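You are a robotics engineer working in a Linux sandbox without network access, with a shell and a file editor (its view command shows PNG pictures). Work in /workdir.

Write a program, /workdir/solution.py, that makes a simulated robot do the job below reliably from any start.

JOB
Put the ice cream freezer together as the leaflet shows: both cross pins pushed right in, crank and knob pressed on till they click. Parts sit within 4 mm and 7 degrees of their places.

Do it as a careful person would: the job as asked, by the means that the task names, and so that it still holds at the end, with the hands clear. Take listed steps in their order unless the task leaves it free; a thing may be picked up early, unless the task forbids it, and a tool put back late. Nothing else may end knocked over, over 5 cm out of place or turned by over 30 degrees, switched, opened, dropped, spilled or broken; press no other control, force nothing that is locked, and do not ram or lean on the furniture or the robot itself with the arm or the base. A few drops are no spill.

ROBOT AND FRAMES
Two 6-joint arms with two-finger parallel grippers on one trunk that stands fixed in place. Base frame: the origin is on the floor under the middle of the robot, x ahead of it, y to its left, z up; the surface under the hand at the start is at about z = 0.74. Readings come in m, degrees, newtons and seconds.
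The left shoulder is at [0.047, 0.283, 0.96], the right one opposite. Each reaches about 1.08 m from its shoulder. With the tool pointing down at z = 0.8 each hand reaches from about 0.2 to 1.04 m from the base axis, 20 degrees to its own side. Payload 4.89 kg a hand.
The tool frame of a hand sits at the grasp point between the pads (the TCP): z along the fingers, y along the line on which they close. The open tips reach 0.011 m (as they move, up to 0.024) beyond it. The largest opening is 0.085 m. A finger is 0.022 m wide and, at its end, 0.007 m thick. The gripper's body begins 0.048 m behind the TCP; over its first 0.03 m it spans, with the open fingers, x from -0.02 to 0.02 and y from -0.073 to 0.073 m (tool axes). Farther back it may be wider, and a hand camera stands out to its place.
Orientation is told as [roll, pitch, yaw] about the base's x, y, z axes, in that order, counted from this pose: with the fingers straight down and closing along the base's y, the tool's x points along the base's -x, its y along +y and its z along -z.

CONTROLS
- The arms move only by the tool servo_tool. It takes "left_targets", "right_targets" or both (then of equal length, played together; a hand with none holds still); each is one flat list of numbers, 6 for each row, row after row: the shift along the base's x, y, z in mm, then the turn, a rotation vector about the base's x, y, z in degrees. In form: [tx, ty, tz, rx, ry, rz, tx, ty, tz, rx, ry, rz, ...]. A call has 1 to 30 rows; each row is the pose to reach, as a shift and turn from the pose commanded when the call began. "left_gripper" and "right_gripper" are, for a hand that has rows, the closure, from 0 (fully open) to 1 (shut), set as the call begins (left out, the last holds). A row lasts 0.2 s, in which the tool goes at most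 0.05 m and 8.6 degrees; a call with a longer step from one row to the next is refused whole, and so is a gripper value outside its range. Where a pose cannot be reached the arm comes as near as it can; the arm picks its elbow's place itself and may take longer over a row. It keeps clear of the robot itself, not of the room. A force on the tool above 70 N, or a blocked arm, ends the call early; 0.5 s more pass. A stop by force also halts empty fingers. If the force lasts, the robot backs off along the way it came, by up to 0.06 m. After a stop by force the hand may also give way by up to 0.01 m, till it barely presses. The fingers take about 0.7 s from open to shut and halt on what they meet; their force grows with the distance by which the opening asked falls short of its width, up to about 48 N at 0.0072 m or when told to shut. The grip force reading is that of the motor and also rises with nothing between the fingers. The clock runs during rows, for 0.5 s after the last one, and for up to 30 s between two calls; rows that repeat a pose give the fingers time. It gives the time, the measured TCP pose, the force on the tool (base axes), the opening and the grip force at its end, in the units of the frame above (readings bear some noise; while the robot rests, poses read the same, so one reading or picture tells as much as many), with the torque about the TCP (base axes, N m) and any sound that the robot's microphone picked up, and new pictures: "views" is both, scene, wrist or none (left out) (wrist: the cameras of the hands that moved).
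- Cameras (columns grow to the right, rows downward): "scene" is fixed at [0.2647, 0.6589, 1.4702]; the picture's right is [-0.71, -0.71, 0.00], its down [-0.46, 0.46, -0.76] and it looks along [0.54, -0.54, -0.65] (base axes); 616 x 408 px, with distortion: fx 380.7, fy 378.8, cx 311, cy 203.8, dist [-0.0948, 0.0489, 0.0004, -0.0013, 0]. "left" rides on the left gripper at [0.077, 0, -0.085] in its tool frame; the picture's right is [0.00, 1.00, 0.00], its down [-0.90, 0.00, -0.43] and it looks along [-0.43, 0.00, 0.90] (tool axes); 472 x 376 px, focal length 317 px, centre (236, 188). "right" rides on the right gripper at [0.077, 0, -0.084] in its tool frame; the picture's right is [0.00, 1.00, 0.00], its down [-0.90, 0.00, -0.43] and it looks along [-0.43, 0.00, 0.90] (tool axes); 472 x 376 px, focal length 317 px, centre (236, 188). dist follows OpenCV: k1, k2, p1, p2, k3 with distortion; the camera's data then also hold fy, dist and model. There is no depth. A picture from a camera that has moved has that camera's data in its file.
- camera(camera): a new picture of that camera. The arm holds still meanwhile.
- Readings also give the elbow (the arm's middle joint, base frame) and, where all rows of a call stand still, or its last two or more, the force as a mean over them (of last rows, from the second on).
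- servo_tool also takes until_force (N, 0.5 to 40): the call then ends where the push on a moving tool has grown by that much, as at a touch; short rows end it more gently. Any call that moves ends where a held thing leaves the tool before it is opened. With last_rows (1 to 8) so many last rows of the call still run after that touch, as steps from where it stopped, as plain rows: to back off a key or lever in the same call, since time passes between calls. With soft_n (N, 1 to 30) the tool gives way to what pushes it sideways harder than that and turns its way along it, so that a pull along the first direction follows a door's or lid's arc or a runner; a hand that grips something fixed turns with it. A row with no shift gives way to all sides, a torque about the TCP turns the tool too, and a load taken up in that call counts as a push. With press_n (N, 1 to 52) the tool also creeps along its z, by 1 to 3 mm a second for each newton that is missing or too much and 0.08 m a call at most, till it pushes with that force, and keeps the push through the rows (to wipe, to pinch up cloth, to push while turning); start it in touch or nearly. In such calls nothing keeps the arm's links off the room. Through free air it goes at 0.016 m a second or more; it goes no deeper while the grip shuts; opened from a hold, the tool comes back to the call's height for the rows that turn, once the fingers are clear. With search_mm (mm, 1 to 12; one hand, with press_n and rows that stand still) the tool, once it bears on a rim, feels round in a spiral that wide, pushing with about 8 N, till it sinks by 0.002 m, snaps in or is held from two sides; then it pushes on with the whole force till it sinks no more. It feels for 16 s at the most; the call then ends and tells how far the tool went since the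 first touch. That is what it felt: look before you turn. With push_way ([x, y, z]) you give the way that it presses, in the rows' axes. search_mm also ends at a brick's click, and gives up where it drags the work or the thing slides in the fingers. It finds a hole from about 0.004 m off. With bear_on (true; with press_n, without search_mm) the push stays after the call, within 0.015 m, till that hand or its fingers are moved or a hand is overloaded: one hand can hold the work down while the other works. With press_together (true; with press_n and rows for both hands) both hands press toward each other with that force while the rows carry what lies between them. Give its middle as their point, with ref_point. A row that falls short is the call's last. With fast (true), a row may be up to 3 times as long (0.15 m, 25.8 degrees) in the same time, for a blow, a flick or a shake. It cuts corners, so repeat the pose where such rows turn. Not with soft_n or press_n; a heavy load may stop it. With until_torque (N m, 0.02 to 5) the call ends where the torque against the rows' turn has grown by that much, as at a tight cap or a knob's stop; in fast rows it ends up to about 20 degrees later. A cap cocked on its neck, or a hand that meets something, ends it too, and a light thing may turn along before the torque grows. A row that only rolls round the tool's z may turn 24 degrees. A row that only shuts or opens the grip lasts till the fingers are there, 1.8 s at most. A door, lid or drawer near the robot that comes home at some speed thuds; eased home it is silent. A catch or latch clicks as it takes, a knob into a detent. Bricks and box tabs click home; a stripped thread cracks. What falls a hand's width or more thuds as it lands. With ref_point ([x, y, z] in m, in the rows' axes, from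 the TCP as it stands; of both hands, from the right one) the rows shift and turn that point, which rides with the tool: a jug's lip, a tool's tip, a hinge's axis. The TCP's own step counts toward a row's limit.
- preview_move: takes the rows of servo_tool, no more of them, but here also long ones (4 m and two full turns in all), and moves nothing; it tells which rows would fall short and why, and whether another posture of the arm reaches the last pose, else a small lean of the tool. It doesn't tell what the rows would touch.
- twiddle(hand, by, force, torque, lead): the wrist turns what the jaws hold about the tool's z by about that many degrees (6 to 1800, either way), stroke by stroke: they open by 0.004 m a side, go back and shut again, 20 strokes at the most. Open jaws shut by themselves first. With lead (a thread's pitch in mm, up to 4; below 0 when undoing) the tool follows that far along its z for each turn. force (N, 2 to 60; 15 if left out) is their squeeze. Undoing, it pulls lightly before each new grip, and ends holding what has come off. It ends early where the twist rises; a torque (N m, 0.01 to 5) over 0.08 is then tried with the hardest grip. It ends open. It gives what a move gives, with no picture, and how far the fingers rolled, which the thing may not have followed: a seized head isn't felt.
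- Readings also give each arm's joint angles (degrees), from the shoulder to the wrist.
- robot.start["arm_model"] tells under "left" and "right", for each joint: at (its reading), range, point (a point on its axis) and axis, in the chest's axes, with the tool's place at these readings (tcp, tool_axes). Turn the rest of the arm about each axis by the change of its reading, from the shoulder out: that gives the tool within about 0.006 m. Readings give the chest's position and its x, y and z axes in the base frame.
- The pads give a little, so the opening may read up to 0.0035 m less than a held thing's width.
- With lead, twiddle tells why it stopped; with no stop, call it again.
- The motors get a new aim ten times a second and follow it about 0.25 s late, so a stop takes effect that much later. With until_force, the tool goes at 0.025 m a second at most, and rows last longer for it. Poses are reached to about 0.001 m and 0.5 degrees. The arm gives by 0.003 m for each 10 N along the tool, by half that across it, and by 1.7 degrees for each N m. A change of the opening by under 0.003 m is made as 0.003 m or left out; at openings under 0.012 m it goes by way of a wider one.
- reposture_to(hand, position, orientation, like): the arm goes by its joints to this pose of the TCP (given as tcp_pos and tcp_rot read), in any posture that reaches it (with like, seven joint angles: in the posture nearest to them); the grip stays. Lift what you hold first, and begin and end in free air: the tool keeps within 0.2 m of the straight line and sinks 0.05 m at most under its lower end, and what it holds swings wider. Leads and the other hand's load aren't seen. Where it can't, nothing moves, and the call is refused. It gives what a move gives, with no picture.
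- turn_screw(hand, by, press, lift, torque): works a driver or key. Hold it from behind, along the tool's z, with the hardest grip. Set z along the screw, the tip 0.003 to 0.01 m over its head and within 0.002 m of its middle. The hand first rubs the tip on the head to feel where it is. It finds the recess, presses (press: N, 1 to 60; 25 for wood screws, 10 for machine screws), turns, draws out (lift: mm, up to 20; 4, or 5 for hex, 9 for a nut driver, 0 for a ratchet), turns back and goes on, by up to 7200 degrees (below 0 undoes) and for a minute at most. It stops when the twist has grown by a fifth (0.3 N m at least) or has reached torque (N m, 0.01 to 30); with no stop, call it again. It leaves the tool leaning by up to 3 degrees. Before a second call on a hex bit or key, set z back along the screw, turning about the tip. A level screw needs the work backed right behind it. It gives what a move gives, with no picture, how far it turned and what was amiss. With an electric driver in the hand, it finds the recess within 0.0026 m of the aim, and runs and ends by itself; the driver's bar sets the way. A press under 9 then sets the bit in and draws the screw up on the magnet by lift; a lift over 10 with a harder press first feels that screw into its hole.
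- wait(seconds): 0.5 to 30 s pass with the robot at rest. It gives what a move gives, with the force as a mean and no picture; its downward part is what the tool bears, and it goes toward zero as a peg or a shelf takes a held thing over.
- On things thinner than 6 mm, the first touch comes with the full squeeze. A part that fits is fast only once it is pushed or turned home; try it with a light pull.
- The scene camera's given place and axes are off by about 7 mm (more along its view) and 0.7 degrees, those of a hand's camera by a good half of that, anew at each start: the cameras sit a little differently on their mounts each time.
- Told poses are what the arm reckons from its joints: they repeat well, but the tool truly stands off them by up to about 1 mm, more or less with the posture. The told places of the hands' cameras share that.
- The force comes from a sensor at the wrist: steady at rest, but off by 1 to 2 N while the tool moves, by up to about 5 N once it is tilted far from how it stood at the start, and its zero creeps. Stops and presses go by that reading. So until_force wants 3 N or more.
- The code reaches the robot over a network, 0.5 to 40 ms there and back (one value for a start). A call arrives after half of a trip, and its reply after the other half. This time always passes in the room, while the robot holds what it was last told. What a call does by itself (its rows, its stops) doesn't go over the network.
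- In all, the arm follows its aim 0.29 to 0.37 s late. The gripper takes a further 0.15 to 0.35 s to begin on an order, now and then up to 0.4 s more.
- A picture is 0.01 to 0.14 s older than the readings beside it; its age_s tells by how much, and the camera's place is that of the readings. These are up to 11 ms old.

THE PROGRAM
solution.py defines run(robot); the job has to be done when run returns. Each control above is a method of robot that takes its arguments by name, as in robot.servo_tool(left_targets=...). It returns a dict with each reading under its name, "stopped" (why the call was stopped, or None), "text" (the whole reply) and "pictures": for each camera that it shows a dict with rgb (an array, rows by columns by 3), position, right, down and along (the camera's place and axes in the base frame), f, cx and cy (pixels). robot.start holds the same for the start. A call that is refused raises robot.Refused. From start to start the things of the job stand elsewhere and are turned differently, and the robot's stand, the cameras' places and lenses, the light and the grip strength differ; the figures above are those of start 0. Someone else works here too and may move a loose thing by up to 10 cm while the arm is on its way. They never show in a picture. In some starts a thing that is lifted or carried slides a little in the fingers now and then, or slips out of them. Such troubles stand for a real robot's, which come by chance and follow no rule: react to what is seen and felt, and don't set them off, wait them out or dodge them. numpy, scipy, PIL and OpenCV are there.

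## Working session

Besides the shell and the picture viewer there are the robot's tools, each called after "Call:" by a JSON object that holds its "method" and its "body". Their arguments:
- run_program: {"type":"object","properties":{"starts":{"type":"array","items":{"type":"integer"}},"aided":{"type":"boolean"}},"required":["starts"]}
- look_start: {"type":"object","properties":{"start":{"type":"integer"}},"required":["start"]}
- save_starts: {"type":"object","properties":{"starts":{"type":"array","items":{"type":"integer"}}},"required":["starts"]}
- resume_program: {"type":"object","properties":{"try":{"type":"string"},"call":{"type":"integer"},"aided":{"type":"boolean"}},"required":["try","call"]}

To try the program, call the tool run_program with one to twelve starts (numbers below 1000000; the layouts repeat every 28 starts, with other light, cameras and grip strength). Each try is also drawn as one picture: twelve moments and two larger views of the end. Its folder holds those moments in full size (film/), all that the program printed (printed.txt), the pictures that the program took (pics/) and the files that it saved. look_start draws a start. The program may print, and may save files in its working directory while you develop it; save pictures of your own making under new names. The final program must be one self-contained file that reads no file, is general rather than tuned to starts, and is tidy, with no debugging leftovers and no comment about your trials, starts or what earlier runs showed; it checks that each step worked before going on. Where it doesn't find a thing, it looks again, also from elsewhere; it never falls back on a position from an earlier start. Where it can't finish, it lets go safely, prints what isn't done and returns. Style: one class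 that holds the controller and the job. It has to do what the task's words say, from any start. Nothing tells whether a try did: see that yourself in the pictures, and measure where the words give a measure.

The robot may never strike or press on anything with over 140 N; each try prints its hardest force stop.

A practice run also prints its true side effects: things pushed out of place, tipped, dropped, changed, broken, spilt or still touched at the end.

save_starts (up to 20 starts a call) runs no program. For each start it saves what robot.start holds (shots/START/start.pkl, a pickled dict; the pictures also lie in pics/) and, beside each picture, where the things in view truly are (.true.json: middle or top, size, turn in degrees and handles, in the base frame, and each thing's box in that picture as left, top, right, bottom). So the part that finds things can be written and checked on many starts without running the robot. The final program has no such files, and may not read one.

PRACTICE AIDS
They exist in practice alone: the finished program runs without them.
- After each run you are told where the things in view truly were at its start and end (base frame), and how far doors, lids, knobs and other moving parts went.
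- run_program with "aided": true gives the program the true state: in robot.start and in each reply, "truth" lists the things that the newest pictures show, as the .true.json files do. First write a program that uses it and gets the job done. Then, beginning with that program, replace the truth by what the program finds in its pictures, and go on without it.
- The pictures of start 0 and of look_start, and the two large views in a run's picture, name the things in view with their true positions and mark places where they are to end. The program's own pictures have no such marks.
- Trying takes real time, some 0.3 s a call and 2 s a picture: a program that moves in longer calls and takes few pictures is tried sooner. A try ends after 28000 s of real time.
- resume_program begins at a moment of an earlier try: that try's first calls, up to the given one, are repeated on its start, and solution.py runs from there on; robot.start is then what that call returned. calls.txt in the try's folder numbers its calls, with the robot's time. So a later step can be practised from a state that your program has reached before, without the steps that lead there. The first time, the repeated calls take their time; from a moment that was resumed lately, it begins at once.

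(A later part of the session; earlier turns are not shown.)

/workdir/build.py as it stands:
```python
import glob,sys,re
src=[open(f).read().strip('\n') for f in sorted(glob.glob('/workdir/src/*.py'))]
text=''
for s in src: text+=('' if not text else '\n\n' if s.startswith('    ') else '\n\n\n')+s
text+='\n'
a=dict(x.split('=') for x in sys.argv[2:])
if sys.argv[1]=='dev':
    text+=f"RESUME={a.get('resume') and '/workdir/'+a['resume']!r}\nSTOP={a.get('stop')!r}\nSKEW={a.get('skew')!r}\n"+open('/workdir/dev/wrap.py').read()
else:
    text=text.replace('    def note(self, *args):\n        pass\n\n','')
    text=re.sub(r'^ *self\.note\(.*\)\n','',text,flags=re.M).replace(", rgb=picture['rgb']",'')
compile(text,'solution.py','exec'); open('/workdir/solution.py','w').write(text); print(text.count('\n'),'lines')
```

```bash
cd /workdir && cat src/f_job.py; cat dev/wrap.py; cat dev/sum.sh
```

```text
    def note(self, *args):
        pass

    # ---- planning

    def seat(self, thing):
        """The pose in which a part belongs, and the direction in which it comes out."""
        tub, can, dasher, frame, crank = (self.things[name].pose for name in ('tub', 'can', 'dasher', 'frame', 'crank'))
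        side = -1 if thing.name.endswith('1') else 1
        shaft = apply(dasher, [0, 0, 0.18])

        def on_axis(point, height):
            return pose((*point[:2], tub[2, 3] + height / 1000), tub[:3, :3])

        if thing.kind == 'pin':
            return tub @ mm(88.2 * side, -20.5, 166.3) @ turn(x=-90), -tub[:3, 1]
        return {'can': tub @ mm(z=14), 'dasher': on_axis(can[:3, 3], 18), 'paddle': dasher @ mm(23.2 * side, 0, 5),
                'lid': on_axis((shaft + can[:3, 3]) / 2, 122), 'frame': on_axis((shaft + tub[:3, 3]) / 2, 158),
                'crank': on_axis((shaft + frame[:3, 3]) / 2, 182.5), 'knob': crank @ mm(66, 0, 9)}[thing.kind], UP

    @staticmethod
    def twins(thing):
        """The turns that leave a part looking the same."""
        turns = [turn(z=angle) for angle in range(0, 360, thing.shape.period or 15)]
        return turns + [T @ mm(z=100) @ turn(x=180) for T in turns if thing.kind == 'paddle']

    def stands(self, thing, keep_clear=(), hand=None):
        """Ways to set a thing down on free spots of the table, each with a cost."""
        shape = thing.shape
        spots, inset = self.table.spots[::3], self.table.inset[::3]
        reach = min(shape.radius, 0.108) if thing.kind == 'tub' else shape.radius
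        cloud = self.cloud(self.others(thing) + list(keep_clear))
        room = cKDTree(cloud[:, :2]).query(spots)[0] - reach
        tall = cKDTree(cloud[cloud[:, 2] > TABLE + 0.06, :2]).query(spots)[0] - reach
        costs = (4 * np.linalg.norm(spots - thing.pose[:2, 3], axis=1) + abs(spots - [0.73, 0]) @ [8, 2]
                 + 1.5 * ramp(room, 0.05, 0.01) + 2 * ramp(tall, 0.12, 0.02) + ramp(inset - reach, 0.06, 0.01))
        if thing.kind == 'knob':
            # It is round and may roll.
            costs += 4 * ramp(inset, 0.25, 0.05)
        if hand:
            costs += 10 * ramp(np.linalg.norm(spots - [0.06, 0.42 * SIDE[hand]], axis=1), 0.75, 0.95)
        costs[(room < 0.012) | (inset < min(reach, 0.085) + 0.015)] = np.inf
        stands = []
        for _ in range(8):
            best = costs.argmin()
            if np.isinf(costs[best]):
                break
            for rest, yaw in product(self.rests_for(thing), range(0, 360, 30)):
                T = turn(z=yaw) @ rest
                stands.append((shifted(T, np.r_[spots[best] - apply(T, shape.middle)[:2], TABLE]), costs[best]))
            costs[np.linalg.norm(spots - spots[best], axis=1) < 0.09] = np.inf
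        return stands

    def rests_for(self, thing):
        """The ways in which a thing may be set down: as it lies now, or the right way up."""
        now = max(thing.shape.rests, key=lambda rest: rest[2, :3] @ thing.pose[2, :3])
        rests = [now, thing.shape.rests[1 if thing.kind == 'knob' else 0]]
        if thing.kind == 'paddle':
            return thing.shape.rests[:1]
        return rests[1:] if rests[0] is rests[1] else rests

    def crowding(self, thing, T, hand, grasp, way, cloud):
        """A cost for how near the hand comes to other things when it takes or leaves the part there."""
        tool = T @ grasp.pose
        if way is None:
            poses = [(tool @ mm(z=-back), grasp.opening) for back in np.linspace(0, BACK, 4)]
            poses.append((shifted(tool, UP * LIFT), grasp.width))
        else:
            free, _, short, _ = np.maximum(0, FITTINGS[thing.kind])
            poses = [(shifted(tool, way * short / 1000) @ mm(z=-back), self.release_opening(grasp))
                     for back in np.linspace(0, BACK, 5)]
            poses += [(shifted(tool, way * out / 1000), grasp.width) for out in np.linspace(short, free, 5)]
        need, least = 0.003 if way is None else 0.001, ROOMY
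        for place, opening in poses:
            least = min(least, hand_clearance(place, opening, cloud))
            if least < need:
                return np.inf
        if min(arm_clearance(hand, poses[k][0], cloud) for k in (0, 3)) < 0.005:
            return np.inf
        return 3 * ramp(least, 0.012, need) ** 2

    @staticmethod
    def release_opening(grasp):
        return min(MAX_OPENING, grasp.width + (0.004 if grasp.width == 0.014 else 0.008))

    def plan(self, thing, goals, way=None, stands=(), limit=np.inf):
        """The cheapest way to one of the goals, setting the part down on stands between if need be.

        Goals and stands are (pose, cost). Returns the first move: hand, grasp, target and whether that is a goal.
        """
        grasps, hands = grasps_of(thing.kind), list(SIDE)
        states = [thing.pose] + [T for T, _ in (*goals, *stands)]
        ends, stops = slice(1, 1 + len(goals)), slice(1 + len(goals), None)
        ways = [None] + [way] * len(goals) + [None] * len(stands)
        tools = np.array(states)[:, None] @ np.array([grasp.pose for grasp in grasps])
        widths = np.array([grasp.width for grasp in grasps])
        costs = np.full((len(states), len(hands), len(grasps)), np.inf)
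        for s, width in product(range(len(states)), np.unique(widths)):
            usable = np.flatnonzero((widths == width) & (tools[s, :, 2, 2] < -0.3))
            usable = usable[headroom(tools[s, usable], width) > 0.001]
            here, out = tools[s, usable], tools[s, usable]
            out[:, :3, 3] += UP * LIFT if ways[s] is None else way * FITTINGS[thing.kind][0] / 1000
            for h, hand in enumerate(hands):
                costs[s, h, usable] = np.max([strain(hand, T) for T in (here, out, here @ mm(z=-BACK))], 0)
        costs[0] += [grasp.cost for grasp in grasps] + self.chance.uniform(0, 0.5 * self.setbacks, costs[0].shape)
        costs[0, hands.index(self.hand)] -= 0.3
        for hand, tool in self.failed:
            alike = (tools[0, :, :3, :3] * tool[:3, :3]).sum((1, 2)) > 1 + 2 * cos(25)
            costs[0, hands.index(hand)] += 1.5 * alike
        costs[stops] += [grasp.cost / 2 for grasp in grasps]
        costs[ends] += np.reshape([cost for _, cost in goals], (-1, 1, 1))
        costs[ends, :, [way is not None and not grasp.final for grasp in grasps]] = np.inf
        costs = costs.reshape(len(states), -1)
        prints = tools[..., :3, :].reshape(len(states), len(grasps), 12) @ np.sqrt(np.arange(2, 14)) + widths
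        prints = np.hstack([prints + 10 * h for h in range(len(hands))]) + [[20 * (w is None)] for w in ways]
        tolls = np.array([4 + cost for _, cost in stands])
        unchecked = np.isfinite(costs)
        clouds = [self.cloud(self.others(thing))] * len(states)
        if thing.kind == 'paddle' and way is not None:
            clouds[ends] = [self.cloud(self.others(thing, self.things['dasher']))] * len(goals)
        while True:
            levels = [(costs[ends].min(0), costs[ends].argmin(0) + 1, None)]
            for _ in range(3 if len(stands) else 0):
                onward = costs[stops] + levels[-1][0]
                via = costs[stops] + (onward.min(1) + tolls)[:, None]
                levels.append((via.min(0), via.argmin(0) + stops.start, onward.argmin(1)))
            totals = costs[0] + np.array([level[0] for level in levels])
            depth, choice = np.unravel_index(totals.argmin(), totals.shape)
            if not totals[depth, choice] < limit:
                return None
            steps, state = [], 0
            for _, targets, onward in levels[depth::-1]:
                steps += [(state, choice), (targets[choice], choice)]
                state = targets[choice]
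                choice = None if onward is None else onward[state - stops.start]
            if not any(unchecked[step] for step in steps):
                h, g = divmod(steps[0][1], len(grasps))
                self.note('plan', thing.name, depth, totals.min(), hands[h], tools[0, g], tools[steps[1][0], g])
                return SimpleNamespace(hand=hands[h], grasp=grasps[g], target=states[steps[1][0]], last=depth == 0)
            for state, choice in steps:
                h, g = divmod(choice, len(grasps))
                if not suits(grasps[g], thing.shape):
                    costs[:, g::len(grasps)] = np.inf
                elif unchecked[state, choice]:
                    same = abs(prints - prints[state, choice]) < 1e-7
                    costs[same] += self.crowding(thing, states[state], hands[h], grasps[g], ways[state], clouds[state])
                    unchecked[same] = False

    def next_move(self, thing, goals, way=None):
        return self.plan(thing, goals, way, limit=6) or self.plan(thing, goals, way, self.stands(thing))

    def poke(self, thing, spot, way, shift=np.zeros(3)):
        """The hand and pose with which the shut fingertips bear on a spot of a thing, against the way."""
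        cloud, options = self.cloud(self.others(thing)), []
        for hand, yaw, tilt in product(SIDE, range(-180, 180, 15), range(-45, 46, 15)):
            tool = tool_pose(spot, yaw, tilt)
            edge = -11 * np.sign(np.round(tool[:3, 0] @ way, 3))
            tool = tool @ mm(-edge, 0, -1000 * fingertip(0))
            poses = [tool, shifted(tool, way * 0.02), shifted(tool, UP * 0.03), shifted(tool, shift)]
            cost = strain(hand, np.array(poses)).max() + (hand != self.hand) + 10 * abs(tool[:3, 1] @ way)
            options.append((cost + self.chance.uniform(0, 0.5 * self.setbacks), len(options), hand, poses))
        for cost, _, hand, poses in sorted(options):
            if np.isfinite(cost) and all(min(hand_clearance(T, 0, cloud), arm_clearance(hand, T, cloud),
                                             headroom(T, 0)) > 0.002 for T in poses):
                return hand, poses[0]
        raise RuntimeError(f'the fingers cannot get at the {thing.name}')

    def work_site(self):
        """Where the tub should stand, label toward the robot, and what is in the way there."""
        tub = self.things['tub']
        places = np.vstack([grid((0.70, 0.83), (-0.16, 0.161), 0.01), tub.pose[:2, 3]])
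        costs = ((places[:, 0] - 0.735) / 0.04) ** 2 + (places[:, 1] / 0.07) ** 2
        costs[self.table.inset[cKDTree(self.table.spots).query(places)[1]] < 0.1] = np.inf
        gaps = {}
        for thing in self.others(tub):
            tree = cKDTree(self.cloud([thing])[:, :2])
            gaps[thing.name] = room = np.min([tree.query(places + [0, y])[0] - r
                                              for y, r in ((0, 0.09), (0.088, 0.026), (-0.088, 0.026))], 0)
            fixed = thing.kind in ('leaflet', 'holder', 'paddle')
            costs += np.where(room < 0.025, 1000 if fixed else 3, 2.5 * ramp(room, 0.09, 0.025))
        stays = tub.pose[1, 0] < -cos(12) and costs[-1] < costs.min() + 1 and min(g[-1] for g in gaps.values()) >= 0.025
        best = -1 if stays else costs[:-1].argmin()
        site = tub.pose if stays else pose((*places[best], TABLE)) @ turn(z=-90)
        return site, [self.things[name] for name, room in gaps.items() if room[best] < 0.025]


# ======== DEV WRAPPER ========
import pickle, time, traceback, os
np.set_printoptions(precision=2, suppress=True, linewidth=220)
LOG = open('log.txt', 'w')
def rpy(T): return Rotation.from_matrix(T[:3, :3] @ DOWN[:3, :3].T).as_euler('xyz', degrees=True)
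def fmt(a):
    if isinstance(a, np.ndarray) and a.shape == (4, 4):
        return f'<{a[0,3]*1000:.0f} {a[1,3]*1000:.0f} {a[2,3]*1000:.0f} lean{np.degrees(np.arccos(min(1,abs(a[2,2])))):.0f} yaw{rpy(a)[2]:.0f}>'
    if isinstance(a, np.ndarray): return '[' + ' '.join(f'{x:.1f}' if abs(a).max() > 1 or len(a) > 2 else f'{x:.2f}' for x in a) + ']'
    if isinstance(a, (float, np.floating)): return f'{a:.2f}'
    return str(a)
class Proxy:
    def __init__(s, r, n): s.r = r; s.n = n; s.start = r.start; s.Refused = r.Refused; s.job = None; s.truth = None; s.pics = 0; s.t = 0
    def __getattr__(s, name):
        def call(**k):
            s.job.flush()
            out = getattr(s.r, name)(**k); s.n += 1; h = s.job.hand
            if 'truth' in out and out.get('pictures'): s.truth = out['truth']
            if name != 'camera':
                s.t = out['t']
                rows = len(k.get(h + '_targets', ())) // 6
                opts = {a: b for a, b in k.items() if 'targets' not in a and a != 'push_way'}
                known = ('t', 'stopped', 'text', 'pictures', 'truth', 'stops so far', 'chest position', 'chest axes')
                extra = {a: b for a, b in out.items() if a not in known and not a.startswith(('left_', 'right_'))}
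                extra = {a: b for a, b in extra.items() if 'joints allow' not in a and 'stopped in' not in a}
                o = ' '.join(f"{a.split('_')[-1][0]}{b:.2f}" if isinstance(b, float) else f'{a[0]}{b}' for a, b in opts.items())
                v = lambda x, f: ' '.join(format(q, f) for q in x)
                stop = (out['stopped'] or '').split('):')[-1].split(';')[0].replace(' the force on the tool changed by as much as was asked', 'TOUCH')
                LOG.write(f"   [{s.n}] {h[0]}{rows} {o} p {v(np.array(out[h+'_tcp_pos'])*1000,'.1f')} r {v(out[h+'_tcp_rot'],'.0f')} F {v(out.get(h+'_mean force', out[h+'_wrist_force']),'.0f')} w{out[h+'_width']*1000:.1f}{' T'+v(out[h+'_torque'],'.2f') if 'press_n' in k else ''} {stop} {extra or ''}\n")
            else: s.pics += 1
            LOG.flush()
            return out
        return call
class Dev(FreezerAssembly):
    def snapshot(s): return {n: (t.pose.copy(), t.fitted, t.lost, t.carrier) for n, t in s.things.items()}
    def flush(s):
        if s.records and 'after' not in s.records[-1]: s.records[-1]['after'] = s.snapshot()
    def note(s, *a): LOG.write(f'{s.robot.n} ' + ' '.join(map(fmt, a)) + '\n'); LOG.flush()
    def look(s, *a, **k):
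        v = super().look(*a, **k)
        s.records.append(dict(call=s.robot.n, k=s.robot.pics, hand=v.hand, tool=v.tool, opening=v.opening, told=v.told, mounting=s.mounting[v.hand].copy(),
                              focal=v.focal, centre=v.centre, before=s.snapshot(), load=s.load and s.load.name, truth=s.robot.truth))
        return v
    def compare(s, *names):
        for name in names:
            t = s.things[name]; c = apply(t.pose, t.shape.corners); c = (c.min(0) + c.max(0)) / 2
            cands = [q for q in s.robot.truth or [] if q['name'].split()[-1] == t.kind]
            if cands:
                q = min(cands, key=lambda q: np.linalg.norm(q['centre'] - c))
                LOG.seek(LOG.tell() - 1); LOG.write(f" | err {fmt((c - q['centre']) * 1000)} y{q['yaw']:.0f} t{q['tilt']} z{q.get('foot_top_z')[0]*1000:.0f}\n")
    def track(s, thing, *a, **k):
        ok = super().track(thing, *a, **k); s.compare(thing.name); return ok
    def measure_load(s, *a, **k):
        r = super().measure_load(*a, **k); s.compare(s.load.name); return r
    def standing_out(s, thing, *a):
        r = super().standing_out(thing, *a); s.compare(thing.name); return r
    skew = 0; forced = ()
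    def seat(s, thing):
        T, way = super().seat(thing)
        return (T @ turn(z=s.skew) if thing.name == 'crank' else T), way
    def install(s, name):
        if SKEW and name == 'crank' and 'crank' not in s.forced:
            s.forced += ('crank',); k = int(abs(s.things['lid'].pose[0, 3]) * 1e7); s.skew = (5, -5, 8, -8)[k % 4]; s.when = ('crank', 'knob')[k // 4 % 2]
            s.note('SKEW', s.skew, s.when)
        return super().install(name)
    def align(s, thing, views):
        if s.skew and s.current == (s.when,): s.skew = 0
        return super().align(thing, views)
    def check_seat(s, thing):
        out, views = super().check_seat(thing)
        if SKEW and thing.kind == 'pin' and thing.name not in s.forced:
            s.forced += (thing.name,); out = max(out, 1.6)
        return out, views
    skip = None
    def persist(s, step, *a):
        if s.skip is not None and s.skip != a: return
        s.skip = None; s.current = a
        state = {k: v for k, v in vars(s).items() if k not in ('robot', 'reading', 'records', 'things', 'load', 'grasp', 'origin', 'skip')}
        pickle.dump((state, s.snapshot(), s.robot.n), open(f'state_{s.robot.n}.pkl', 'wb'))
        s.note('=====', step.__name__, *a, 'call', s.robot.n, 'cpu', time.process_time())
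        if STOP and STOP in a: raise LookupError('dev stop')
        def logged(*a):
            try: return step(*a)
            except Exception as e:
                s.note('!!!!', repr(e))
                if type(e) not in (RuntimeError, LookupError): traceback.print_exc()
                raise
        return super().persist(logged, *a)
    def take_stock(s):
        if not RESUME: return super().take_stock()
        state, snap, n = pickle.load(open(RESUME, 'rb')); vars(s).update(state); s.robot.n = n
        for name, (T, fitted, lost, carrier) in snap.items():
            s.add(name, T, carrier); vars(s.things[name]).update(fitted=fitted, lost=lost)
        s.skip = state['current']
        s.aim = s.tool
def run(robot):
    p = Proxy(robot, 0)
    if RESUME:
        p.start = dict(robot.start if 'left_tcp_pos' in robot.start else robot.wait(seconds=0.5))
        p.start['pictures'] = {h: dict(right=[1, 0, 0], down=[0, 1, 0], along=[0, 0, 1], position=[0, 0, 0]) for h in SIDE}
    j = Dev(p); p.job = j; j.records = []
    try: j.run()
    finally:
        j.flush(); pickle.dump(j.records, open('records.pkl', 'wb'))
        print(f'calls {p.n} pics {p.pics} t {p.t:.0f} cpu {time.process_time():.0f} MB {__import__("resource").getrusage(0).ru_maxrss//1024}')
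#!/bin/bash
# short summary of run folders: troubles, retried inserts, poor seat checks
for d in "$@"; do echo "== $d"; grep -E "!!!!|seek|DRAG" $d/log.txt | cut -c1-120; awk '/ insert /{v=$NF; lim=($3=="paddle")?62:($3=="crank"||$3=="knob")?8:($3=="pin")?3:4; if(v>=lim)print}' $d/log.txt; grep -E " seated " $d/log.txt | awk '{for(i=1;i<=NF;i++) if($i=="|"){ if($(i-3)<0.5||$(i-1)>4||$(i-2)<0.15) print; break}}' | cut -c1-100; grep -E " align " $d/log.txt | awk '{if($4>3.5||$4<-3.5)print}'; grep -E " pressed (pin|paddle)" $d/log.txt; done
```

```bash
cd /workdir && ls runs | tail -25; ls runs/045_start112/*.pkl runs/045_start115/*.pkl | tr '\n' ' '; bash dev/sum.sh runs/045_start112 runs/045_start115; grep "=====" runs/045_start112/log.txt runs/045_start115/log.txt
```

```text
041_start102
041_start103
041_start95
041_start96
041_start97
041_start98
041_start99
042_start96
042_start98
043_start104
043_start105
043_start106
043_start107
043_start108
043_start109
044_start104
045_start106
045_start110
045_start111
045_start112
045_start113
045_start114
045_start115
045_start116
045_start117
runs/045_start112/records.pkl runs/045_start112/state_102.pkl runs/045_start112/state_126.pkl runs/045_start112/state_149.pkl runs/045_start112/state_170.pkl runs/045_start112/state_192.pkl runs/045_start112/state_217.pkl runs/045_start112/state_24.pkl runs/045_start112/state_315.pkl runs/045_start112/state_342.pkl runs/045_start112/state_463.pkl runs/045_start112/state_600.pkl runs/045_start112/state_80.pkl runs/045_start115/records.pkl runs/045_start115/state_104.pkl runs/045_start115/state_125.pkl runs/045_start115/state_146.pkl runs/045_start115/state_168.pkl runs/045_start115/state_191.pkl runs/045_start115/state_24.pkl runs/045_start115/state_255.pkl runs/045_start115/state_330.pkl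 runs/045_start115/state_395.pkl runs/045_start115/state_461.pkl runs/045_start115/state_61.pkl runs/045_start115/state_83.pkl == runs/045_start112
36 !!!! RuntimeError('the dasher slipped out')
40 seek dasher 0.82 <751 75 740 lean0 yaw-169>
221 !!!! RuntimeError('no clear way there')
229 !!!! RuntimeError('no clear way there')
237 !!!! RuntimeError('no clear way there')
245 !!!! RuntimeError('no clear way there')
253 !!!! RuntimeError('no clear way there')
261 !!!! RuntimeError('no clear way there')
279 !!!! RuntimeError('the pin 1 slipped out')
291 seek pin 1 0.87 <888 15 748 lean90 yaw-2>
388 !!!! RuntimeError('the crank slipped out')
393 seek crank 0.70 <806 -122 753 lean90 yaw-179>
540 !!!! RuntimeError('the knob does not go in')
333 insert pin 2 34.11
498 insert knob 22.62
503 insert knob 22.39
508 insert knob 22.97
513 insert knob 23.34
518 insert knob 24.36
523 insert knob 23.78
528 insert knob 23.89
533 insert knob 24.86
538 insert knob 22.06
569 insert knob 22.42
574 insert knob 22.16
579 insert knob 21.29
584 insert knob 23.54
== runs/045_start115
269 !!!! RuntimeError('the pin 2 slipped out')
273 seek pin 2 0.72 <718 -266 748 lean90 yaw-75>
210 insert pin 1 39.18
215 insert pin 1 38.66
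220 insert pin 1 35.24
225 insert pin 1 38.91
230 insert pin 1 33.09
235 insert pin 1 38.96
295 insert pin 2 34.31
300 insert pin 2 36.00
305 insert pin 2 34.47
310 insert pin 2 37.11
429 insert knob 22.06
434 insert knob 22.33
439 insert knob 23.71
444 insert knob 24.89
251 seated pin 1 0.00 0.00 0.94 | err [-1.9 0.3 0.2] y-93 t3 z896
326 seated pin 2 0.00 0.00 0.36 | err [-0.2 -1.0 0.1] y-90 t45 z893
454 seated knob 0.95 1.00 4.17 | err [-1.2 -0.6 2.7] y-7 t0 z933
249 pressed pin 1 0.94 False
324 pressed pin 2 0.36 False
runs/045_start112/log.txt:24 ===== place_tub call 24 cpu 63.51
runs/045_start112/log.txt:80 ===== install can call 80 cpu 83.77
runs/045_start112/log.txt:102 ===== install dasher call 102 cpu 85.63
runs/045_start112/log.txt:126 ===== install paddle 1 call 126 cpu 89.26
runs/045_start112/log.txt:149 ===== install paddle 2 call 149 cpu 92.12
runs/045_start112/log.txt:170 ===== install lid call 170 cpu 94.53
runs/045_start112/log.txt:192 ===== install frame call 192 cpu 97.07
runs/045_start112/log.txt:217 ===== install pin 1 call 217 cpu 99.08
runs/045_start112/log.txt:315 ===== install pin 2 call 315 cpu 119.99
runs/045_start112/log.txt:342 ===== install crank call 342 cpu 122.25
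runs/045_start112/log.txt:463 ===== install knob call 463 cpu 136.34
runs/045_start112/log.txt:600 ===== inspect call 600 cpu 152.61
runs/045_start115/log.txt:24 ===== place_tub call 24 cpu 60.83
runs/045_start115/log.txt:61 ===== install can call 61 cpu 66.32
runs/045_start115/log.txt:83 ===== install dasher call 83 cpu 68.53
runs/045_start115/log.txt:104 ===== install paddle 1 call 104 cpu 72.28
runs/045_start115/log.txt:125 ===== install paddle 2 call 125 cpu 75.55
runs/045_start115/log.txt:146 ===== install lid call 146 cpu 78.31
runs/045_start115/log.txt:168 ===== install frame call 168 cpu 80.66
runs/045_start115/log.txt:191 ===== install pin 1 call 191 cpu 83.10
runs/045_start115/log.txt:255 ===== install pin 2 call 255 cpu 87.91
runs/045_start115/log.txt:330 ===== install crank call 330 cpu 93.43
runs/045_start115/log.txt:395 ===== install knob call 395 cpu 101.14
runs/045_start115/log.txt:461 ===== inspect call 461 cpu 108.25
```

```bash
cd /workdir && python build.py dev resume=runs/045_start112/state_463.pkl
```

```text
2009 lines
```

Call:
{"method": "resume_program", "body": {"try": "045_start112", "call": 463, "aided": true}}

```text
start 112: the program ran to its end; ended at 1121 s after 51 calls; force stops 0; side effects: none; picture: runs/046_start112/film.png
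truly, at the start (base frame, m): ice cream freezer tub middle [1.026, 0.148, 0.828], turned 56.0 degrees; cream can middle [0.715, 0.322, 0.798], turned -132.0 degrees; freezer dasher middle [0.758, 0.118, 0.831], turned -166.0 degrees; beech paddle middle [0.909, 0.378, 0.804], turned -80.0 degrees; beech paddle middle [0.965, 0.388, 0.804], turned -80.0 degrees; can lid middle [0.67, 0.475, 0.756], turned 10.0 degrees; crank frame middle [0.923, -0.14, 0.752], turned -99.0 degrees; cross pin middle [0.688, -0.102, 0.748], turned -168.0 degrees; cross pin middle [0.811, -0.056, 0.748], turned 111.0 degrees; freezer crank middle [0.845, -0.241, 0.752], turned 97.0 degrees; crank knob middle [0.779, -0.315, 0.753], turned 3.0 degrees
truly, at the end (base frame, m): ice cream freezer tub middle [0.735, 0.077, 0.828], turned -94.0 degrees; cream can middle [0.735, 0.078, 0.812], turned 177.0 degrees; can lid middle [0.734, 0.077, 0.878], turned -32.0 degrees; crank frame middle [0.734, 0.077, 0.91], turned -94.0 degrees; cross pin middle [0.717, -0.01, 0.906], turned -94.0 degrees; cross pin middle [0.728, 0.166, 0.906], turned 89.0 degrees; freezer crank middle [0.733, 0.045, 0.939], turned -93.0 degrees; crank knob middle [0.731, 0.011, 0.954], turned -41.0 degrees
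The freezer is put together.
calls 514 pics 16 t 1121 cpu 6 MB 165
```

```bash
cd /workdir && grep -E "insert|load|pressed|!!!|plan" runs/046_start112/log.txt | cut -c1-170; python build.py dev resume=runs/045_start112/state_217.pkl stop="pin 2"
```

```text
463 plan knob 1 9.30 right <755 -317 766 lean45 yaw3> <800 -319 787 lean40 yaw-60>
475 load knob 0.92 | err [-2.1 -0.2 1.8] y8 t84 z767
477 load knob 0.99 | err [1.1 -0.9 1.6] y-59 t0 z767
481 plan knob 0 -0.25 right <795 -310 791 lean0 yaw-0> <730 12 982 lean0 yaw26>
491 load knob 0.98 | err [0.1 -0.3 0.6] y-59 t0 z770
493 load knob 0.96 | err [-0.4 -0.6 -0.1] y-39 t1 z982
495 load knob 0.94 | err [-0.0 -0.1 -0.2] y-39 t0 z961
501 load knob 0.79 0.89 [-0.2 0.0 0.5 0.0 1.3 0.0] | err [-0.0 -0.1 1.1] y-39 t1 z933
501 insert knob 2.26
509 pressed knob -0.54 True
2009 lines
```

Call:
{"method": "resume_program", "body": {"try": "045_start112", "call": 217, "aided": true}}

```text
start 112: the program ran to its end; ended at 696 s after 92 calls; force stops 0; side effects: none; picture: runs/047_start112/film.png
truly, at the start (base frame, m): ice cream freezer tub middle [1.026, 0.148, 0.828], turned 56.0 degrees; cream can middle [0.715, 0.322, 0.798], turned -132.0 degrees; freezer dasher middle [0.758, 0.118, 0.831], turned -166.0 degrees; beech paddle middle [0.909, 0.378, 0.804], turned -80.0 degrees; beech paddle middle [0.965, 0.388, 0.804], turned -80.0 degrees; can lid middle [0.67, 0.475, 0.756], turned 10.0 degrees; crank frame middle [0.923, -0.14, 0.752], turned -99.0 degrees; cross pin middle [0.688, -0.102, 0.748], turned -168.0 degrees; cross pin middle [0.811, -0.056, 0.748], turned 111.0 degrees; freezer crank middle [0.845, -0.241, 0.752], turned 97.0 degrees; crank knob middle [0.779,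 -0.315, 0.753], turned 3.0 degrees
truly, at the end (base frame, m): ice cream freezer tub middle [0.735, 0.077, 0.828], turned -94.0 degrees; cream can middle [0.734, 0.078, 0.812], turned 176.0 degrees; freezer dasher middle [0.734, 0.078, 0.849], turned -95.0 degrees; can lid middle [0.734, 0.078, 0.878], turned -33.0 degrees; crank frame middle [0.734, 0.077, 0.91], turned -94.0 degrees; cross pin middle [0.688, -0.102, 0.748], turned -168.0 degrees; cross pin middle [0.729, 0.166, 0.906], turned -93.0 degrees; freezer crank middle [0.845, -0.241, 0.752], turned 97.0 degrees; crank knob middle [0.779, -0.315, 0.753], turned 3.0 degrees
Trying again: no clear way there
Trying again: no clear way there
Trying again: no clear way there
Trying again: the pin 1 slipped out
Stopped (dev stop). Not done: pin 2, crank, knob.
calls 309 pics 32 t 696 cpu 19 MB 172
```

```bash
cd /workdir && grep -vE "^   \[" runs/047_start112/log.txt | cut -c1-170 | head -70
```

```text
217 ===== install pin 1 call 217 cpu 1.64
217 plan pin 1 0 6.41 left <835 -47 770 lean0 yaw-159> <703 167 928 lean0 yaw-4>
221 track pin 1 0.98 1.00 [0.2 1.1 1.0 0.1 -0.2 0.4] | err [1.8 4.4 0.3] y111 t0 z740
221 !!!! RuntimeError('no clear way there')
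225 track tub 0.90 1.66 [1.1 2.1 -0.2 0.2 -0.0 0.3] | err [0.8 0.7 -0.8] y-94 t0 z740
225 plan pin 1 0 8.13 left <835 -46 771 lean0 yaw-159> <704 168 928 lean0 yaw-3>
229 track pin 1 0.99 1.11 [0.1 0.1 0.0 0.0 0.0 0.1] | err [1.9 4.5 0.3] y111 t0 z740
229 !!!! RuntimeError('no clear way there')
233 track tub 0.91 1.66 [-0.2 0.1 0.1 0.0 0.0 -0.0] | err [0.7 0.8 -0.7] y-94 t0 z740
233 plan pin 1 0 9.91 left <835 -46 771 lean0 yaw-159> <703 168 928 lean0 yaw-3>
237 track pin 1 1.00 1.11 [-0.0 -0.2 0.0 -0.0 -0.0 -0.6] | err [1.8 4.4 0.3] y111 t0 z740
237 !!!! RuntimeError('no clear way there')
241 track tub 0.92 1.66 [0.2 -0.1 -0.1 -0.0 -0.0 0.0] | err [0.8 0.8 -0.8] y-94 t0 z740
241 plan pin 1 0 7.87 right <835 -46 767 lean0 yaw21> <703 168 925 lean0 yaw177>
245 track pin 1 0.99 1.00 [-1.1 -1.6 0.0 0.0 -0.0 0.3] | err [0.7 2.8 0.3] y111 t0 z740
248 track pin 1 0.99 1.00 [0.3 0.4 0.0 -0.0 -0.0 -0.1] | err [1.0 3.2 0.3] y111 t0 z740
248 track pin 1 0.98 2.00 [-0.1 -0.1 0.0 0.0 -0.0 -0.0] | err [0.9 3.1 0.4] y111 t0 z740
250 closed 16.70 16.60
251 gripped 0.94 [0.2 0.1 -0.0 -0.0 0.0 -0.5]
253 load pin 1 0.88 | err [0.9 2.6 0.5] y111 t0 z770
255 !!!! RuntimeError('the pin 1 slipped out')
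259 track tub 0.93 1.70 [-1.1 -2.5 0.4 -0.3 0.1 -0.4] | err [-0.1 -0.8 -0.4] y-94 t0 z740
259 plan pin 1 1 11.75 right <813 -61 764 lean20 yaw-69> <740 -197 764 lean20 yaw30>
263 track pin 1 0.23 1.00 [-0.5 -2.9 -0.0 0.0 0.0 -9.8] | err [22.9 5.1 0.4] y111 t0 z740
267 seek pin 1 0.85 <797 -56 748 lean90 yaw110>
267 plan pin 1 1 12.05 right <790 -64 764 lean20 yaw110> <730 -197 764 lean20 yaw-30>
271 track pin 1 0.96 1.00 [0.1 -0.4 -0.0 -0.0 -0.0 1.8] | err [0.9 1.6 0.3] y111 t0 z740
274 track pin 1 0.99 1.00 [-0.1 0.5 -0.0 0.0 0.0 -1.4] | err [0.6 2.4 0.3] y111 t0 z740
274 track pin 1 0.97 2.00 [0.0 -0.2 0.1 0.0 0.0 0.1] | err [0.7 2.1 0.4] y111 t0 z740
276 closed 58.10 58.00
277 gripped 0.92 [-0.2 0.1 0.0 -0.0 -0.3 0.5]
279 load pin 1 0.97 | err [0.9 2.2 0.3] y110 t0 z770
281 load pin 1 0.88 | err [-3.6 -2.2 0.6] y-30 t0 z770
282 set [0.5 0.1 0.0 -0.3 0.0 0.1]
285 track pin 1 0.96 1.00 [0.9 -0.3 -0.0 -0.1 0.0 0.5] | err [-3.4 -2.0 0.3] y-30 t0 z740
285 plan pin 1 0 3.34 right <720 -229 769 lean20 yaw61> <696 167 927 lean20 yaw-4>
287 track pin 1 1.00 1.00 [-0.3 -0.2 0.0 0.1 -0.0 -1.2] | err [-3.5 -2.4 0.3] y-30 t0 z740
290 track pin 1 0.99 1.00 [-0.2 -0.1 -0.0 -0.0 0.0 -0.1] | err [-3.7 -2.5 0.3] y-30 t0 z740
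290 track pin 1 1.00 2.00 [0.1 0.1 -0.0 0.0 -0.0 0.0] | err [-3.7 -2.5 0.3] y-30 t0 z740
292 closed 16.70 16.60
293 gripped 0.98 [0.4 0.0 0.0 -0.0 -0.0 -1.2]
295 load pin 1 0.99 | err [-3.0 -2.6 0.5] y-32 t1 z770
298 load pin 1 0.93 | err [0.3 0.6 -0.4] y-93 t1 z897
298 track tub 0.94 0.46 [0.4 0.7 0.2 0.1 0.1 -0.3] | err [0.5 -0.4 -0.2] y-94 t0 z740
300 load pin 1 0.95 | err [0.1 0.4 -0.1] y-94 t1 z897
300 track tub 0.91 0.45 [0.1 0.1 0.1 0.0 -0.1 0.4] | err [0.3 -0.4 -0.2] y-94 t0 z740
304 load pin 1 1.00 | err [0.1 0.2 -0.3] y-93 t2 z897
304 track tub 0.88 0.42 [-0.2 -0.2 0.2 -0.1 0.2 -0.6] | err [-0.5 -0.1 0.0] y-94 t0 z740
304 insert pin 1 0.35
307 track tub 0.90 0.64 [0.3 0.2 -0.4 0.1 -0.1 0.4] | err [-0.4 -0.1 -0.3] y-94 t0 z740
307 seated pin 1 1.00 0.68 1.27 | err [-1.3 0.6 -0.2] y-93 t2 z896
307 ===== install pin 2 call 307 cpu 18.89
```

```bash
cd /workdir && cat src/d_plan.py; ls dev; cat dev/t8.py | head -60
```

```text
# ---------------------------------------------------------------- arm, hand and grasps

UPPER_ARM, FOREARM = 0.425, 0.392
ROOMY = 0.025


def posture(hand, tools):
    """The arm's posture for one or many tool poses, elbow up; swing is how far the hand points to its own side."""
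    side, across, ahead = SIDE[hand], tools[..., :3, 0], tools[..., :3, 2]
    base = np.array([0.06, 0.42 * side, 0.96])
    wrist = tools[..., :3, 3] - 0.242 * ahead - base
    heading = np.arctan2(wrist[..., 1], wrist[..., 0]) + side * np.arcsin(
        np.minimum(1, 0.134 / np.hypot(wrist[..., 0], wrist[..., 1])))
    outward = np.stack([np.cos(heading), np.sin(heading), 0 * heading], -1)
    normal = np.cross(UP, outward)
    link = unit(np.cross(ahead, normal))
    joint = wrist - 0.1 * link
    return SimpleNamespace(
        base=base, outward=outward, wrist=base + wrist, joint=base + joint,
        forearm_end=base + joint + 0.134 * side * normal,
        span=np.hypot((joint * outward).sum(-1), joint[..., 2]), swing=side * (ahead * normal).sum(-1),
        roll=side * np.degrees(np.arctan2((np.cross(link, across) * ahead).sum(-1), -(link * across).sum(-1))))


def strain(hand, tools):
    """A cost for awkward postures; infinite where the arm does not get there."""
    arm = posture(hand, tools)
    lean = np.degrees(np.arccos(np.clip(-tools[..., 2, 2], -1, 1)))
    cost = (lean / 30) ** 2 + 2 * ramp(arm.span, 0.78, 0.806) ** 2 + (arm.roll / 150) ** 2
    free = (arm.span > 0.3) & (arm.span < 0.806) & (abs(arm.roll) < 165) & (arm.swing > -0.9) & (arm.swing < 0.77)
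    return np.where(free, cost, np.inf)


def within_reach(hand, tool):
    """The pose, drawn toward the shoulder as far as the arm needs."""
    for _ in range(40):
        arm = posture(hand, tool)
        if arm.span < 0.81:
            break
        tool = shifted(tool, -arm.outward * (arm.span - 0.809))
    return tool


@lru_cache(None)
def hand_hull(opening_mm):
    """The hand's boxes as arrays, with their corners."""
    boxes = hand_boxes(opening_mm)
    spans = np.array([b[:3] for b in boxes]) / 1000
    frames = np.array([inverse(b[3] @ pose(span.mean(1))) for b, span in zip(boxes, spans)])
    corners = np.vstack([apply(b[3], list(product(*span))) for b, span in zip(boxes, spans)])
    return frames[:, :3, :3].reshape(-1, 3), frames[:, :3, 3].ravel(), np.ptp(spans, axis=2).ravel() / 2, corners


def hand_clearance(tool, opening, cloud):
    """The distance from the hand to the nearest point of the cloud, ROOMY at most."""
    axes, offsets, halves, corners = hand_hull(round(opening * 1000))
    local = (cloud - tool[:3, 3]) @ tool[:3, :3]
    local = local[((local > corners.min(0) - ROOMY) & (local < corners.max(0) + ROOMY)).all(1)]
    outside = np.maximum(abs(local @ axes.T + offsets) - halves, 0).reshape(-1, 3)
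    return np.sqrt(np.einsum('ij,ij->i', outside, outside).min(initial=ROOMY ** 2))


def arm_clearance(hand, tool, cloud):
    """The same for the wrist and the forearm, with the table."""
    arm = posture(hand, tool)
    along = unit(arm.forearm_end - arm.base)
    run = (arm.span ** 2 + UPPER_ARM ** 2 - FOREARM ** 2) / (2 * arm.span)
    elbow = arm.base + run * along + np.sqrt(max(0, UPPER_ARM ** 2 - run ** 2)) * unit(UP - along[2] * along)
    chain = np.array([apply(tool, [0, 0, -0.19]), arm.wrist, arm.joint, arm.forearm_end, elbow])
    radius = 0.075
    nearest = min(ROOMY, chain[:, 2].min() - radius - TABLE)
    cloud = cloud[cloud[:, 2] > chain[:, 2].min() - radius - ROOMY]
    for start, link, thickness in zip(chain, np.diff(chain, axis=0), (0.06, radius, radius, 0.06)):
        offsets = cloud - start
        offsets -= np.clip(offsets @ link / (link @ link), 0, 1)[:, None] * link
        nearest = min(nearest, np.linalg.norm(offsets, axis=1).min(initial=1) - thickness)
    return nearest


def headroom(tools, opening):
    """The height of the hand's lowest corner over the table."""
    return (tools[..., 2, :3] @ hand_hull(round(opening * 1000))[3].T).min(-1) + tools[..., 2, 3] - TABLE


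def grip_site(centre, axes, width, leans=range(-60, 61, 15), depths=(7,), at=np.eye(4), slack=22, cost=0.0, final=True):
    """Grasps on a spot of a part (mm): from above, closing at these azimuths, leaning about the closing line.

    slack is the extra opening on the way in; final says whether the part can be fitted with them.
    """
    return [SimpleNamespace(
        pose=at @ mm(*centre) @ turn(z=axis - 90) @ turn(y=lean) @ DOWN @ mm(z=depth - 1000 * fingertip(width / 1000)),
        width=width / 1000, opening=min(MAX_OPENING, (width + slack) / 1000), pivot=(at @ mm(*centre))[:3, 3],
        cost=cost + 0.3 * rank, final=final, fits=None)
        for axis, lean, (rank, depth) in product(axes, leans, enumerate(depths))]


@lru_cache(None)
def grasps_of(kind):
    round_about, ends, sides = range(0, 360, 15), (0, 180), (90, 270)
    every_lean, steep = range(-180, 180, 10), range(-50, 51, 10)
    if kind == 'tub':
        return [grasp for stave in range(16) if stave % 8
                for grasp in grip_site((0, 0, 0), ends, 10, range(-30, 31, 10), (14,), slack=30,
                                       at=turn(z=22.5 * stave) @ mm(81.2, 0, 120) @ turn(y=4.8))]
    if kind == 'can':
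        flat = [lean for lean in range(-120, 121, 15) if abs(lean) > 40]
        return (grip_site((0, 0, 100), round_about, 78, range(-40, 41, 10), (10,))
                + grip_site((0, 0, 85), round_about, 78, flat, (10,), final=False))
    if kind == 'dasher':
        flat = [side * lean for lean in range(40, 151, 15) for side in (1, -1)]
        return (grip_site((0, 0, 160), round_about, 9.8, (*steep, -60, 60), (9,), slack=30)
                + [grasp for z, width, cost in ((125, 9.8, 1), (105, 9.8, 1), (32, 9.8, 1.5), (2.3, 68, 4)) for grasp in
                   grip_site((0, 0, z), round_about, width, flat, (9,), slack=30, cost=cost, final=False)])
    if kind == 'paddle':
        by_an_end = []
        for end, side, lean, axis in product((mm(z=100), turn(x=180)), ends, (30, 40, 50, 60), ends):
            by_a_face = (0, 1.4 - 11 * cos(lean), -9 - 11 * sin(lean))
            for spot, depth, cost in (((0, 0, -7), 6, 0), (by_a_face, 0, 2)):
                by_an_end += grip_site(spot, [axis], 14, [lean * cos(axis)], [depth], end @ turn(z=side), 16, cost)
        return by_an_end + [grasp for face, z, lean in product((90, -90), (15, 50, 85), range(-45, 46, 15))
                            for grasp in grip_site((0, 0, 11 * abs(sin(lean)) - 1.6), ends, 14, [lean], [0],
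                                                   mm(z=z) @ turn(x=face), slack=16, cost=2, final=False)]
    if kind == 'lid':
        return grip_site((0, 0, 25), round_about, 29.6, steep, (7, 3))
    if kind == 'frame':
        return (grip_site((0, 0, 15), (90, 270), 47.8, steep, (8, 4))
                + grip_site((0, 0, 15), (60, 75, 105, 120, 240, 255, 285, 300), 47.8, steep, (8, 4), cost=0.4)
                + [grasp for x in (-50, 50) for grasp in
                   grip_site((x, 0, 9), sides, 21.4, steep, (5,), cost=1, final=False)])
    if kind == 'pin':
        return ([grasp for rank, z in enumerate((-13, -16)) for grasp in
                 grip_site((0, 0, z), range(0, 360, 45), 16.6, every_lean, (5.5, 2), slack=18, cost=0.3 * rank)]
                + grip_site((0, 9, 0), sides, 58, every_lean, (5.5, 3), turn(x=90), slack=14, cost=2, final=False))
    if kind == 'crank':
        return (grip_site((0, 0, 13), sides, 25.4, steep, (8, 4))
                + grip_site((0, 0, 13), (60, 75, 105, 120, 240, 255, 285, 300), 25.4, steep, (8, 4), cost=0.5)
                + [grasp for rank, z in enumerate((21.5, 23.5)) for grasp in
                   grip_site((0, 0, z), ends, 25.4, [a for a in every_lean if 30 <= abs(a) <= 110], (7.5, 4.5),
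                             slack=16, cost=0.3 * rank, final=False)]
                + [grasp for side in (90, -90) for grasp in
                   grip_site((33, 0, 0), sides, 8.4, steep, (5,), mm(z=4.4) @ turn(x=side), cost=1, final=False)])
    if kind == 'knob':
        return (grip_site((0, 0, 33.7), round_about, 28, range(-20, 21, 10), (7, 4), slack=20)
                + grip_site((0, 0, 33.7), round_about, 28, [a for a in range(-90, 91, 10) if abs(a) > 20], (7, 4),
                            slack=20, final=False)
                + grip_site((0, 22.5, 0), sides, 45, every_lean, (6,), turn(x=90), slack=14, cost=2, final=False))
    raise KeyError(kind)


def suits(grasp, shape):
    """Whether the hand gets to this grasp and closes on it without touching the part elsewhere."""
    if grasp.fits is None:
        grasp.fits = (hand_clearance(grasp.pose, grasp.width + 0.004, shape.cloud) > 0
                      and all(hand_clearance(grasp.pose @ mm(z=-back), grasp.opening, shape.cloud) > 0.002
                              for back in (0, 15, 30)))
    return grasp.fits


def line(start, end, step=0.03, angle=7.0):
    change = difference(end, start)
    count = int(max(gap(end, start) / [1000 * step, angle])) + 1
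    return [stepped(start, change * k / count) for k in range(1, count + 1)]


def sweep(hand, start, end, pivot, step):
    """Poses that take the pivot (tool frame) straight across, turning the way round that the wrist allows."""
    spin = Rotation.from_matrix(end[:3, :3] @ start[:3, :3].T)
    _, _, z, w = spin.as_quat()
    short = (2 * np.degrees(np.arctan2(z, w)) + 180) % 360 - 180
    lean = Rotation.from_matrix(turn(z=-short)[:3, :3] @ spin.as_matrix()).as_rotvec(degrees=True)
    a, b = apply(start, pivot), apply(end, pivot)
    for yaw in (short, short - np.copysign(360, short)):
        count = int(max(np.linalg.norm(b - a) / step, np.hypot(yaw, np.linalg.norm(lean)) / 7)) + 1
        poses = []
        for t in np.arange(1, count + 1) / count:
            rotation = (turn(z=yaw * t) @ turn(*lean * t) @ start)[:3, :3]
            poses.append(within_reach(hand, pose(a + (b - a) * t - rotation @ pivot, rotation)))
        arm = posture(hand, np.array([start] + poses))
        if (abs(np.diff(arm.roll)).max() < 45 and abs(arm.roll[1:]).max() < 173
                and -0.94 < arm.swing[1:].min() and arm.swing[1:].max() < 0.81):
            return poses
    return None


base.py
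cal_0.pkl
cal_6.pkl
cr.py
e1.py
e2.py
e3.py
e_a.py
e_b.py
e_c.py
e_d.py
ed.py
geo.py
hand.py
joint.pkl
joint.py
lib.py
lint.py
lug.py
m.py
m0.png
m1.png
m2.png
mc.py
mem.py
mkstate.py
models.py
o1
o2
o_can.txt
o_crank.txt
o_dasher.txt
o_frame.txt
o_knob.txt
o_lid.txt
o_paddle_1.txt
o_pin_1.txt
o_pin_2.txt
off.py
ov1.py
p1.py
pd.py
show.py
sk.py
slips.py
st.py
st2.py
stock0.pkl
stock1.pkl
stock10.pkl
stock11.pkl
stock2.pkl
stock3.pkl
stock4.pkl
stock5.pkl
stock6.pkl
stock7.pkl
stock8.pkl
stock9.pkl
sum.sh
sv.py
swing.py
t1.py
t2.py
t3.py
t4.py
t5.py
t6.py
t7.py
t8.py
tab.py
tip.py
u.py
v.png
v2.png
wrap.py
# planner on parts lying any way (no simulator)
from t5 import *
import io,contextlib
for st in map(int,sys.argv[1:]):
    j=layout(st); rng=np.random.default_rng(st+100); out=[]
    j.persist(j.place_tub)
    for name in ORDER:
        t=j.things[name]; rests=t.shape.rests
        pickrest={'can':[1],'dasher':range(1,7),'paddle':[0,1],'pin':[0,1],'crank':[0,1,2],'knob':[0]}.get(t.kind,[0])
        cloud=cKDTree(j.cloud(j.others(t))[:,:2]); k=rng.choice(list(pickrest)); keep=t.pose
        for _ in range(300):
            T=turn(z=rng.uniform(0,360))@rests[k]; T=shifted(T,np.r_[keep[:2,3]+rng.normal(0,0.06,2)-apply(T,t.shape.middle)[:2],TABLE])
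            P=apply(T,t.shape.cloud)
            if cloud.query(P[:,:2])[0].min()>0.003 and apply(T,t.shape.middle)[0]>0.61: break
        t.pose,t.carrier=T,None; j.log=[]
        buf=io.StringIO()
        try:
            with contextlib.redirect_stdout(buf): j.persist(j.install,name)
            if 'DRAG' in ' '.join(j.log) or buf.getvalue(): out.append(f"{name}:{sum('DRAG' in x for x in j.log)}d{buf.getvalue().count('Trying')}t")
        except Exception as e:
            out.append(f'FAIL {name} rest{k} at {apply(T,t.shape.middle)[:2].round(2)} {e!r} {set(buf.getvalue().splitlines())}'); j.load=None; j.settle(t,np.eye(4)); t.lost=False
    print(st,' '.join(out)[:260],flush=True)
```

```bash
cd /workdir && cat dev/t5.py | head -70; grep -E "^   \[(218|219|220|221)\]" runs/047_start112/log.txt
```

```text
from off import *
import re
def layout(st):
    TR={}
    for c in ['scene','right','left']:
        for t in json.load(open(f'../shots/{st}/pics/000_{c}.true.json'))['things']: TR[t['name'].split()[-1],tuple(t['centre'])]=t
    j=Off()
    rng=np.random.default_rng(st); n={}
    for (k,_),t in TR.items():
        if k in('holder','leaflet'): continue
        P=truepose(k,t); T=P[0]
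        if T is None: R=turn(z=rng.uniform(0,360))@shape_of(k).rests[0]; T=shifted(R,np.r_[(t['centre']-apply(R,[0,0,0.0225]))[:2],0.74])
        n[k]=n.get(k,0)+1; j.add(k+(f' {n[k]}' if k in('pin','paddle') else ''),T,'holder' if k=='paddle' else None)
    a,b=j.things['paddle 1'].pose,j.things['paddle 2'].pose; j.add('holder',pose((*(a+b)[:2,3]/2,0.74),a[:3,:3]))
    c=np.vstack([apply(t.pose,t.shape.corners) for t in j.things.values()]); ty=j.things['tub'].pose[1,3]
    lf=[t for (k,_),t in TR.items() if k=='leaflet']; cy=j.things['frame'].pose[1,3]
    j.add('leaflet',pose((max(0.97,c[c[:,1]<-0.15,0].max()+0.02),min(-0.23,ty-0.33),0.74))@turn(z=-90))
    sp=grid((0.59,1.2),(-0.62,0.68),0.005); j.table=SimpleNamespace(spots=sp,inset=np.minimum(sp[:,0]-0.59,np.minimum(sp[:,1]+0.62,0.68-sp[:,1])))
    return j
VERB=os.environ.get('V')
if __name__=='__main__':
  for st in map(int,sys.argv[1:]):
    j=layout(st); t0=time.time(); j.run(); print(st,f'{time.time()-t0:.0f}s rows {j.rows}',' '.join(j.log if VERB or os.environ.get('A') else [x for x in j.log if not re.search(r'\[[lr]0 [0-4]\.',x)]),flush=True)
   [218] r22 g0.00 p 419.7 -600.0 1120.0 r 0 0 0 F 0 0 0 w84.8  
   [219] l23 g0.00 p 749.0 -11.6 1119.2 r 0 -0 -159 F 1 0 0 w85.3  
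   [220] l5 u12 g0.00 p 822.0 -42.1 929.9 r 0 -0 -159 F 1 -0 -0 w85.3  
```

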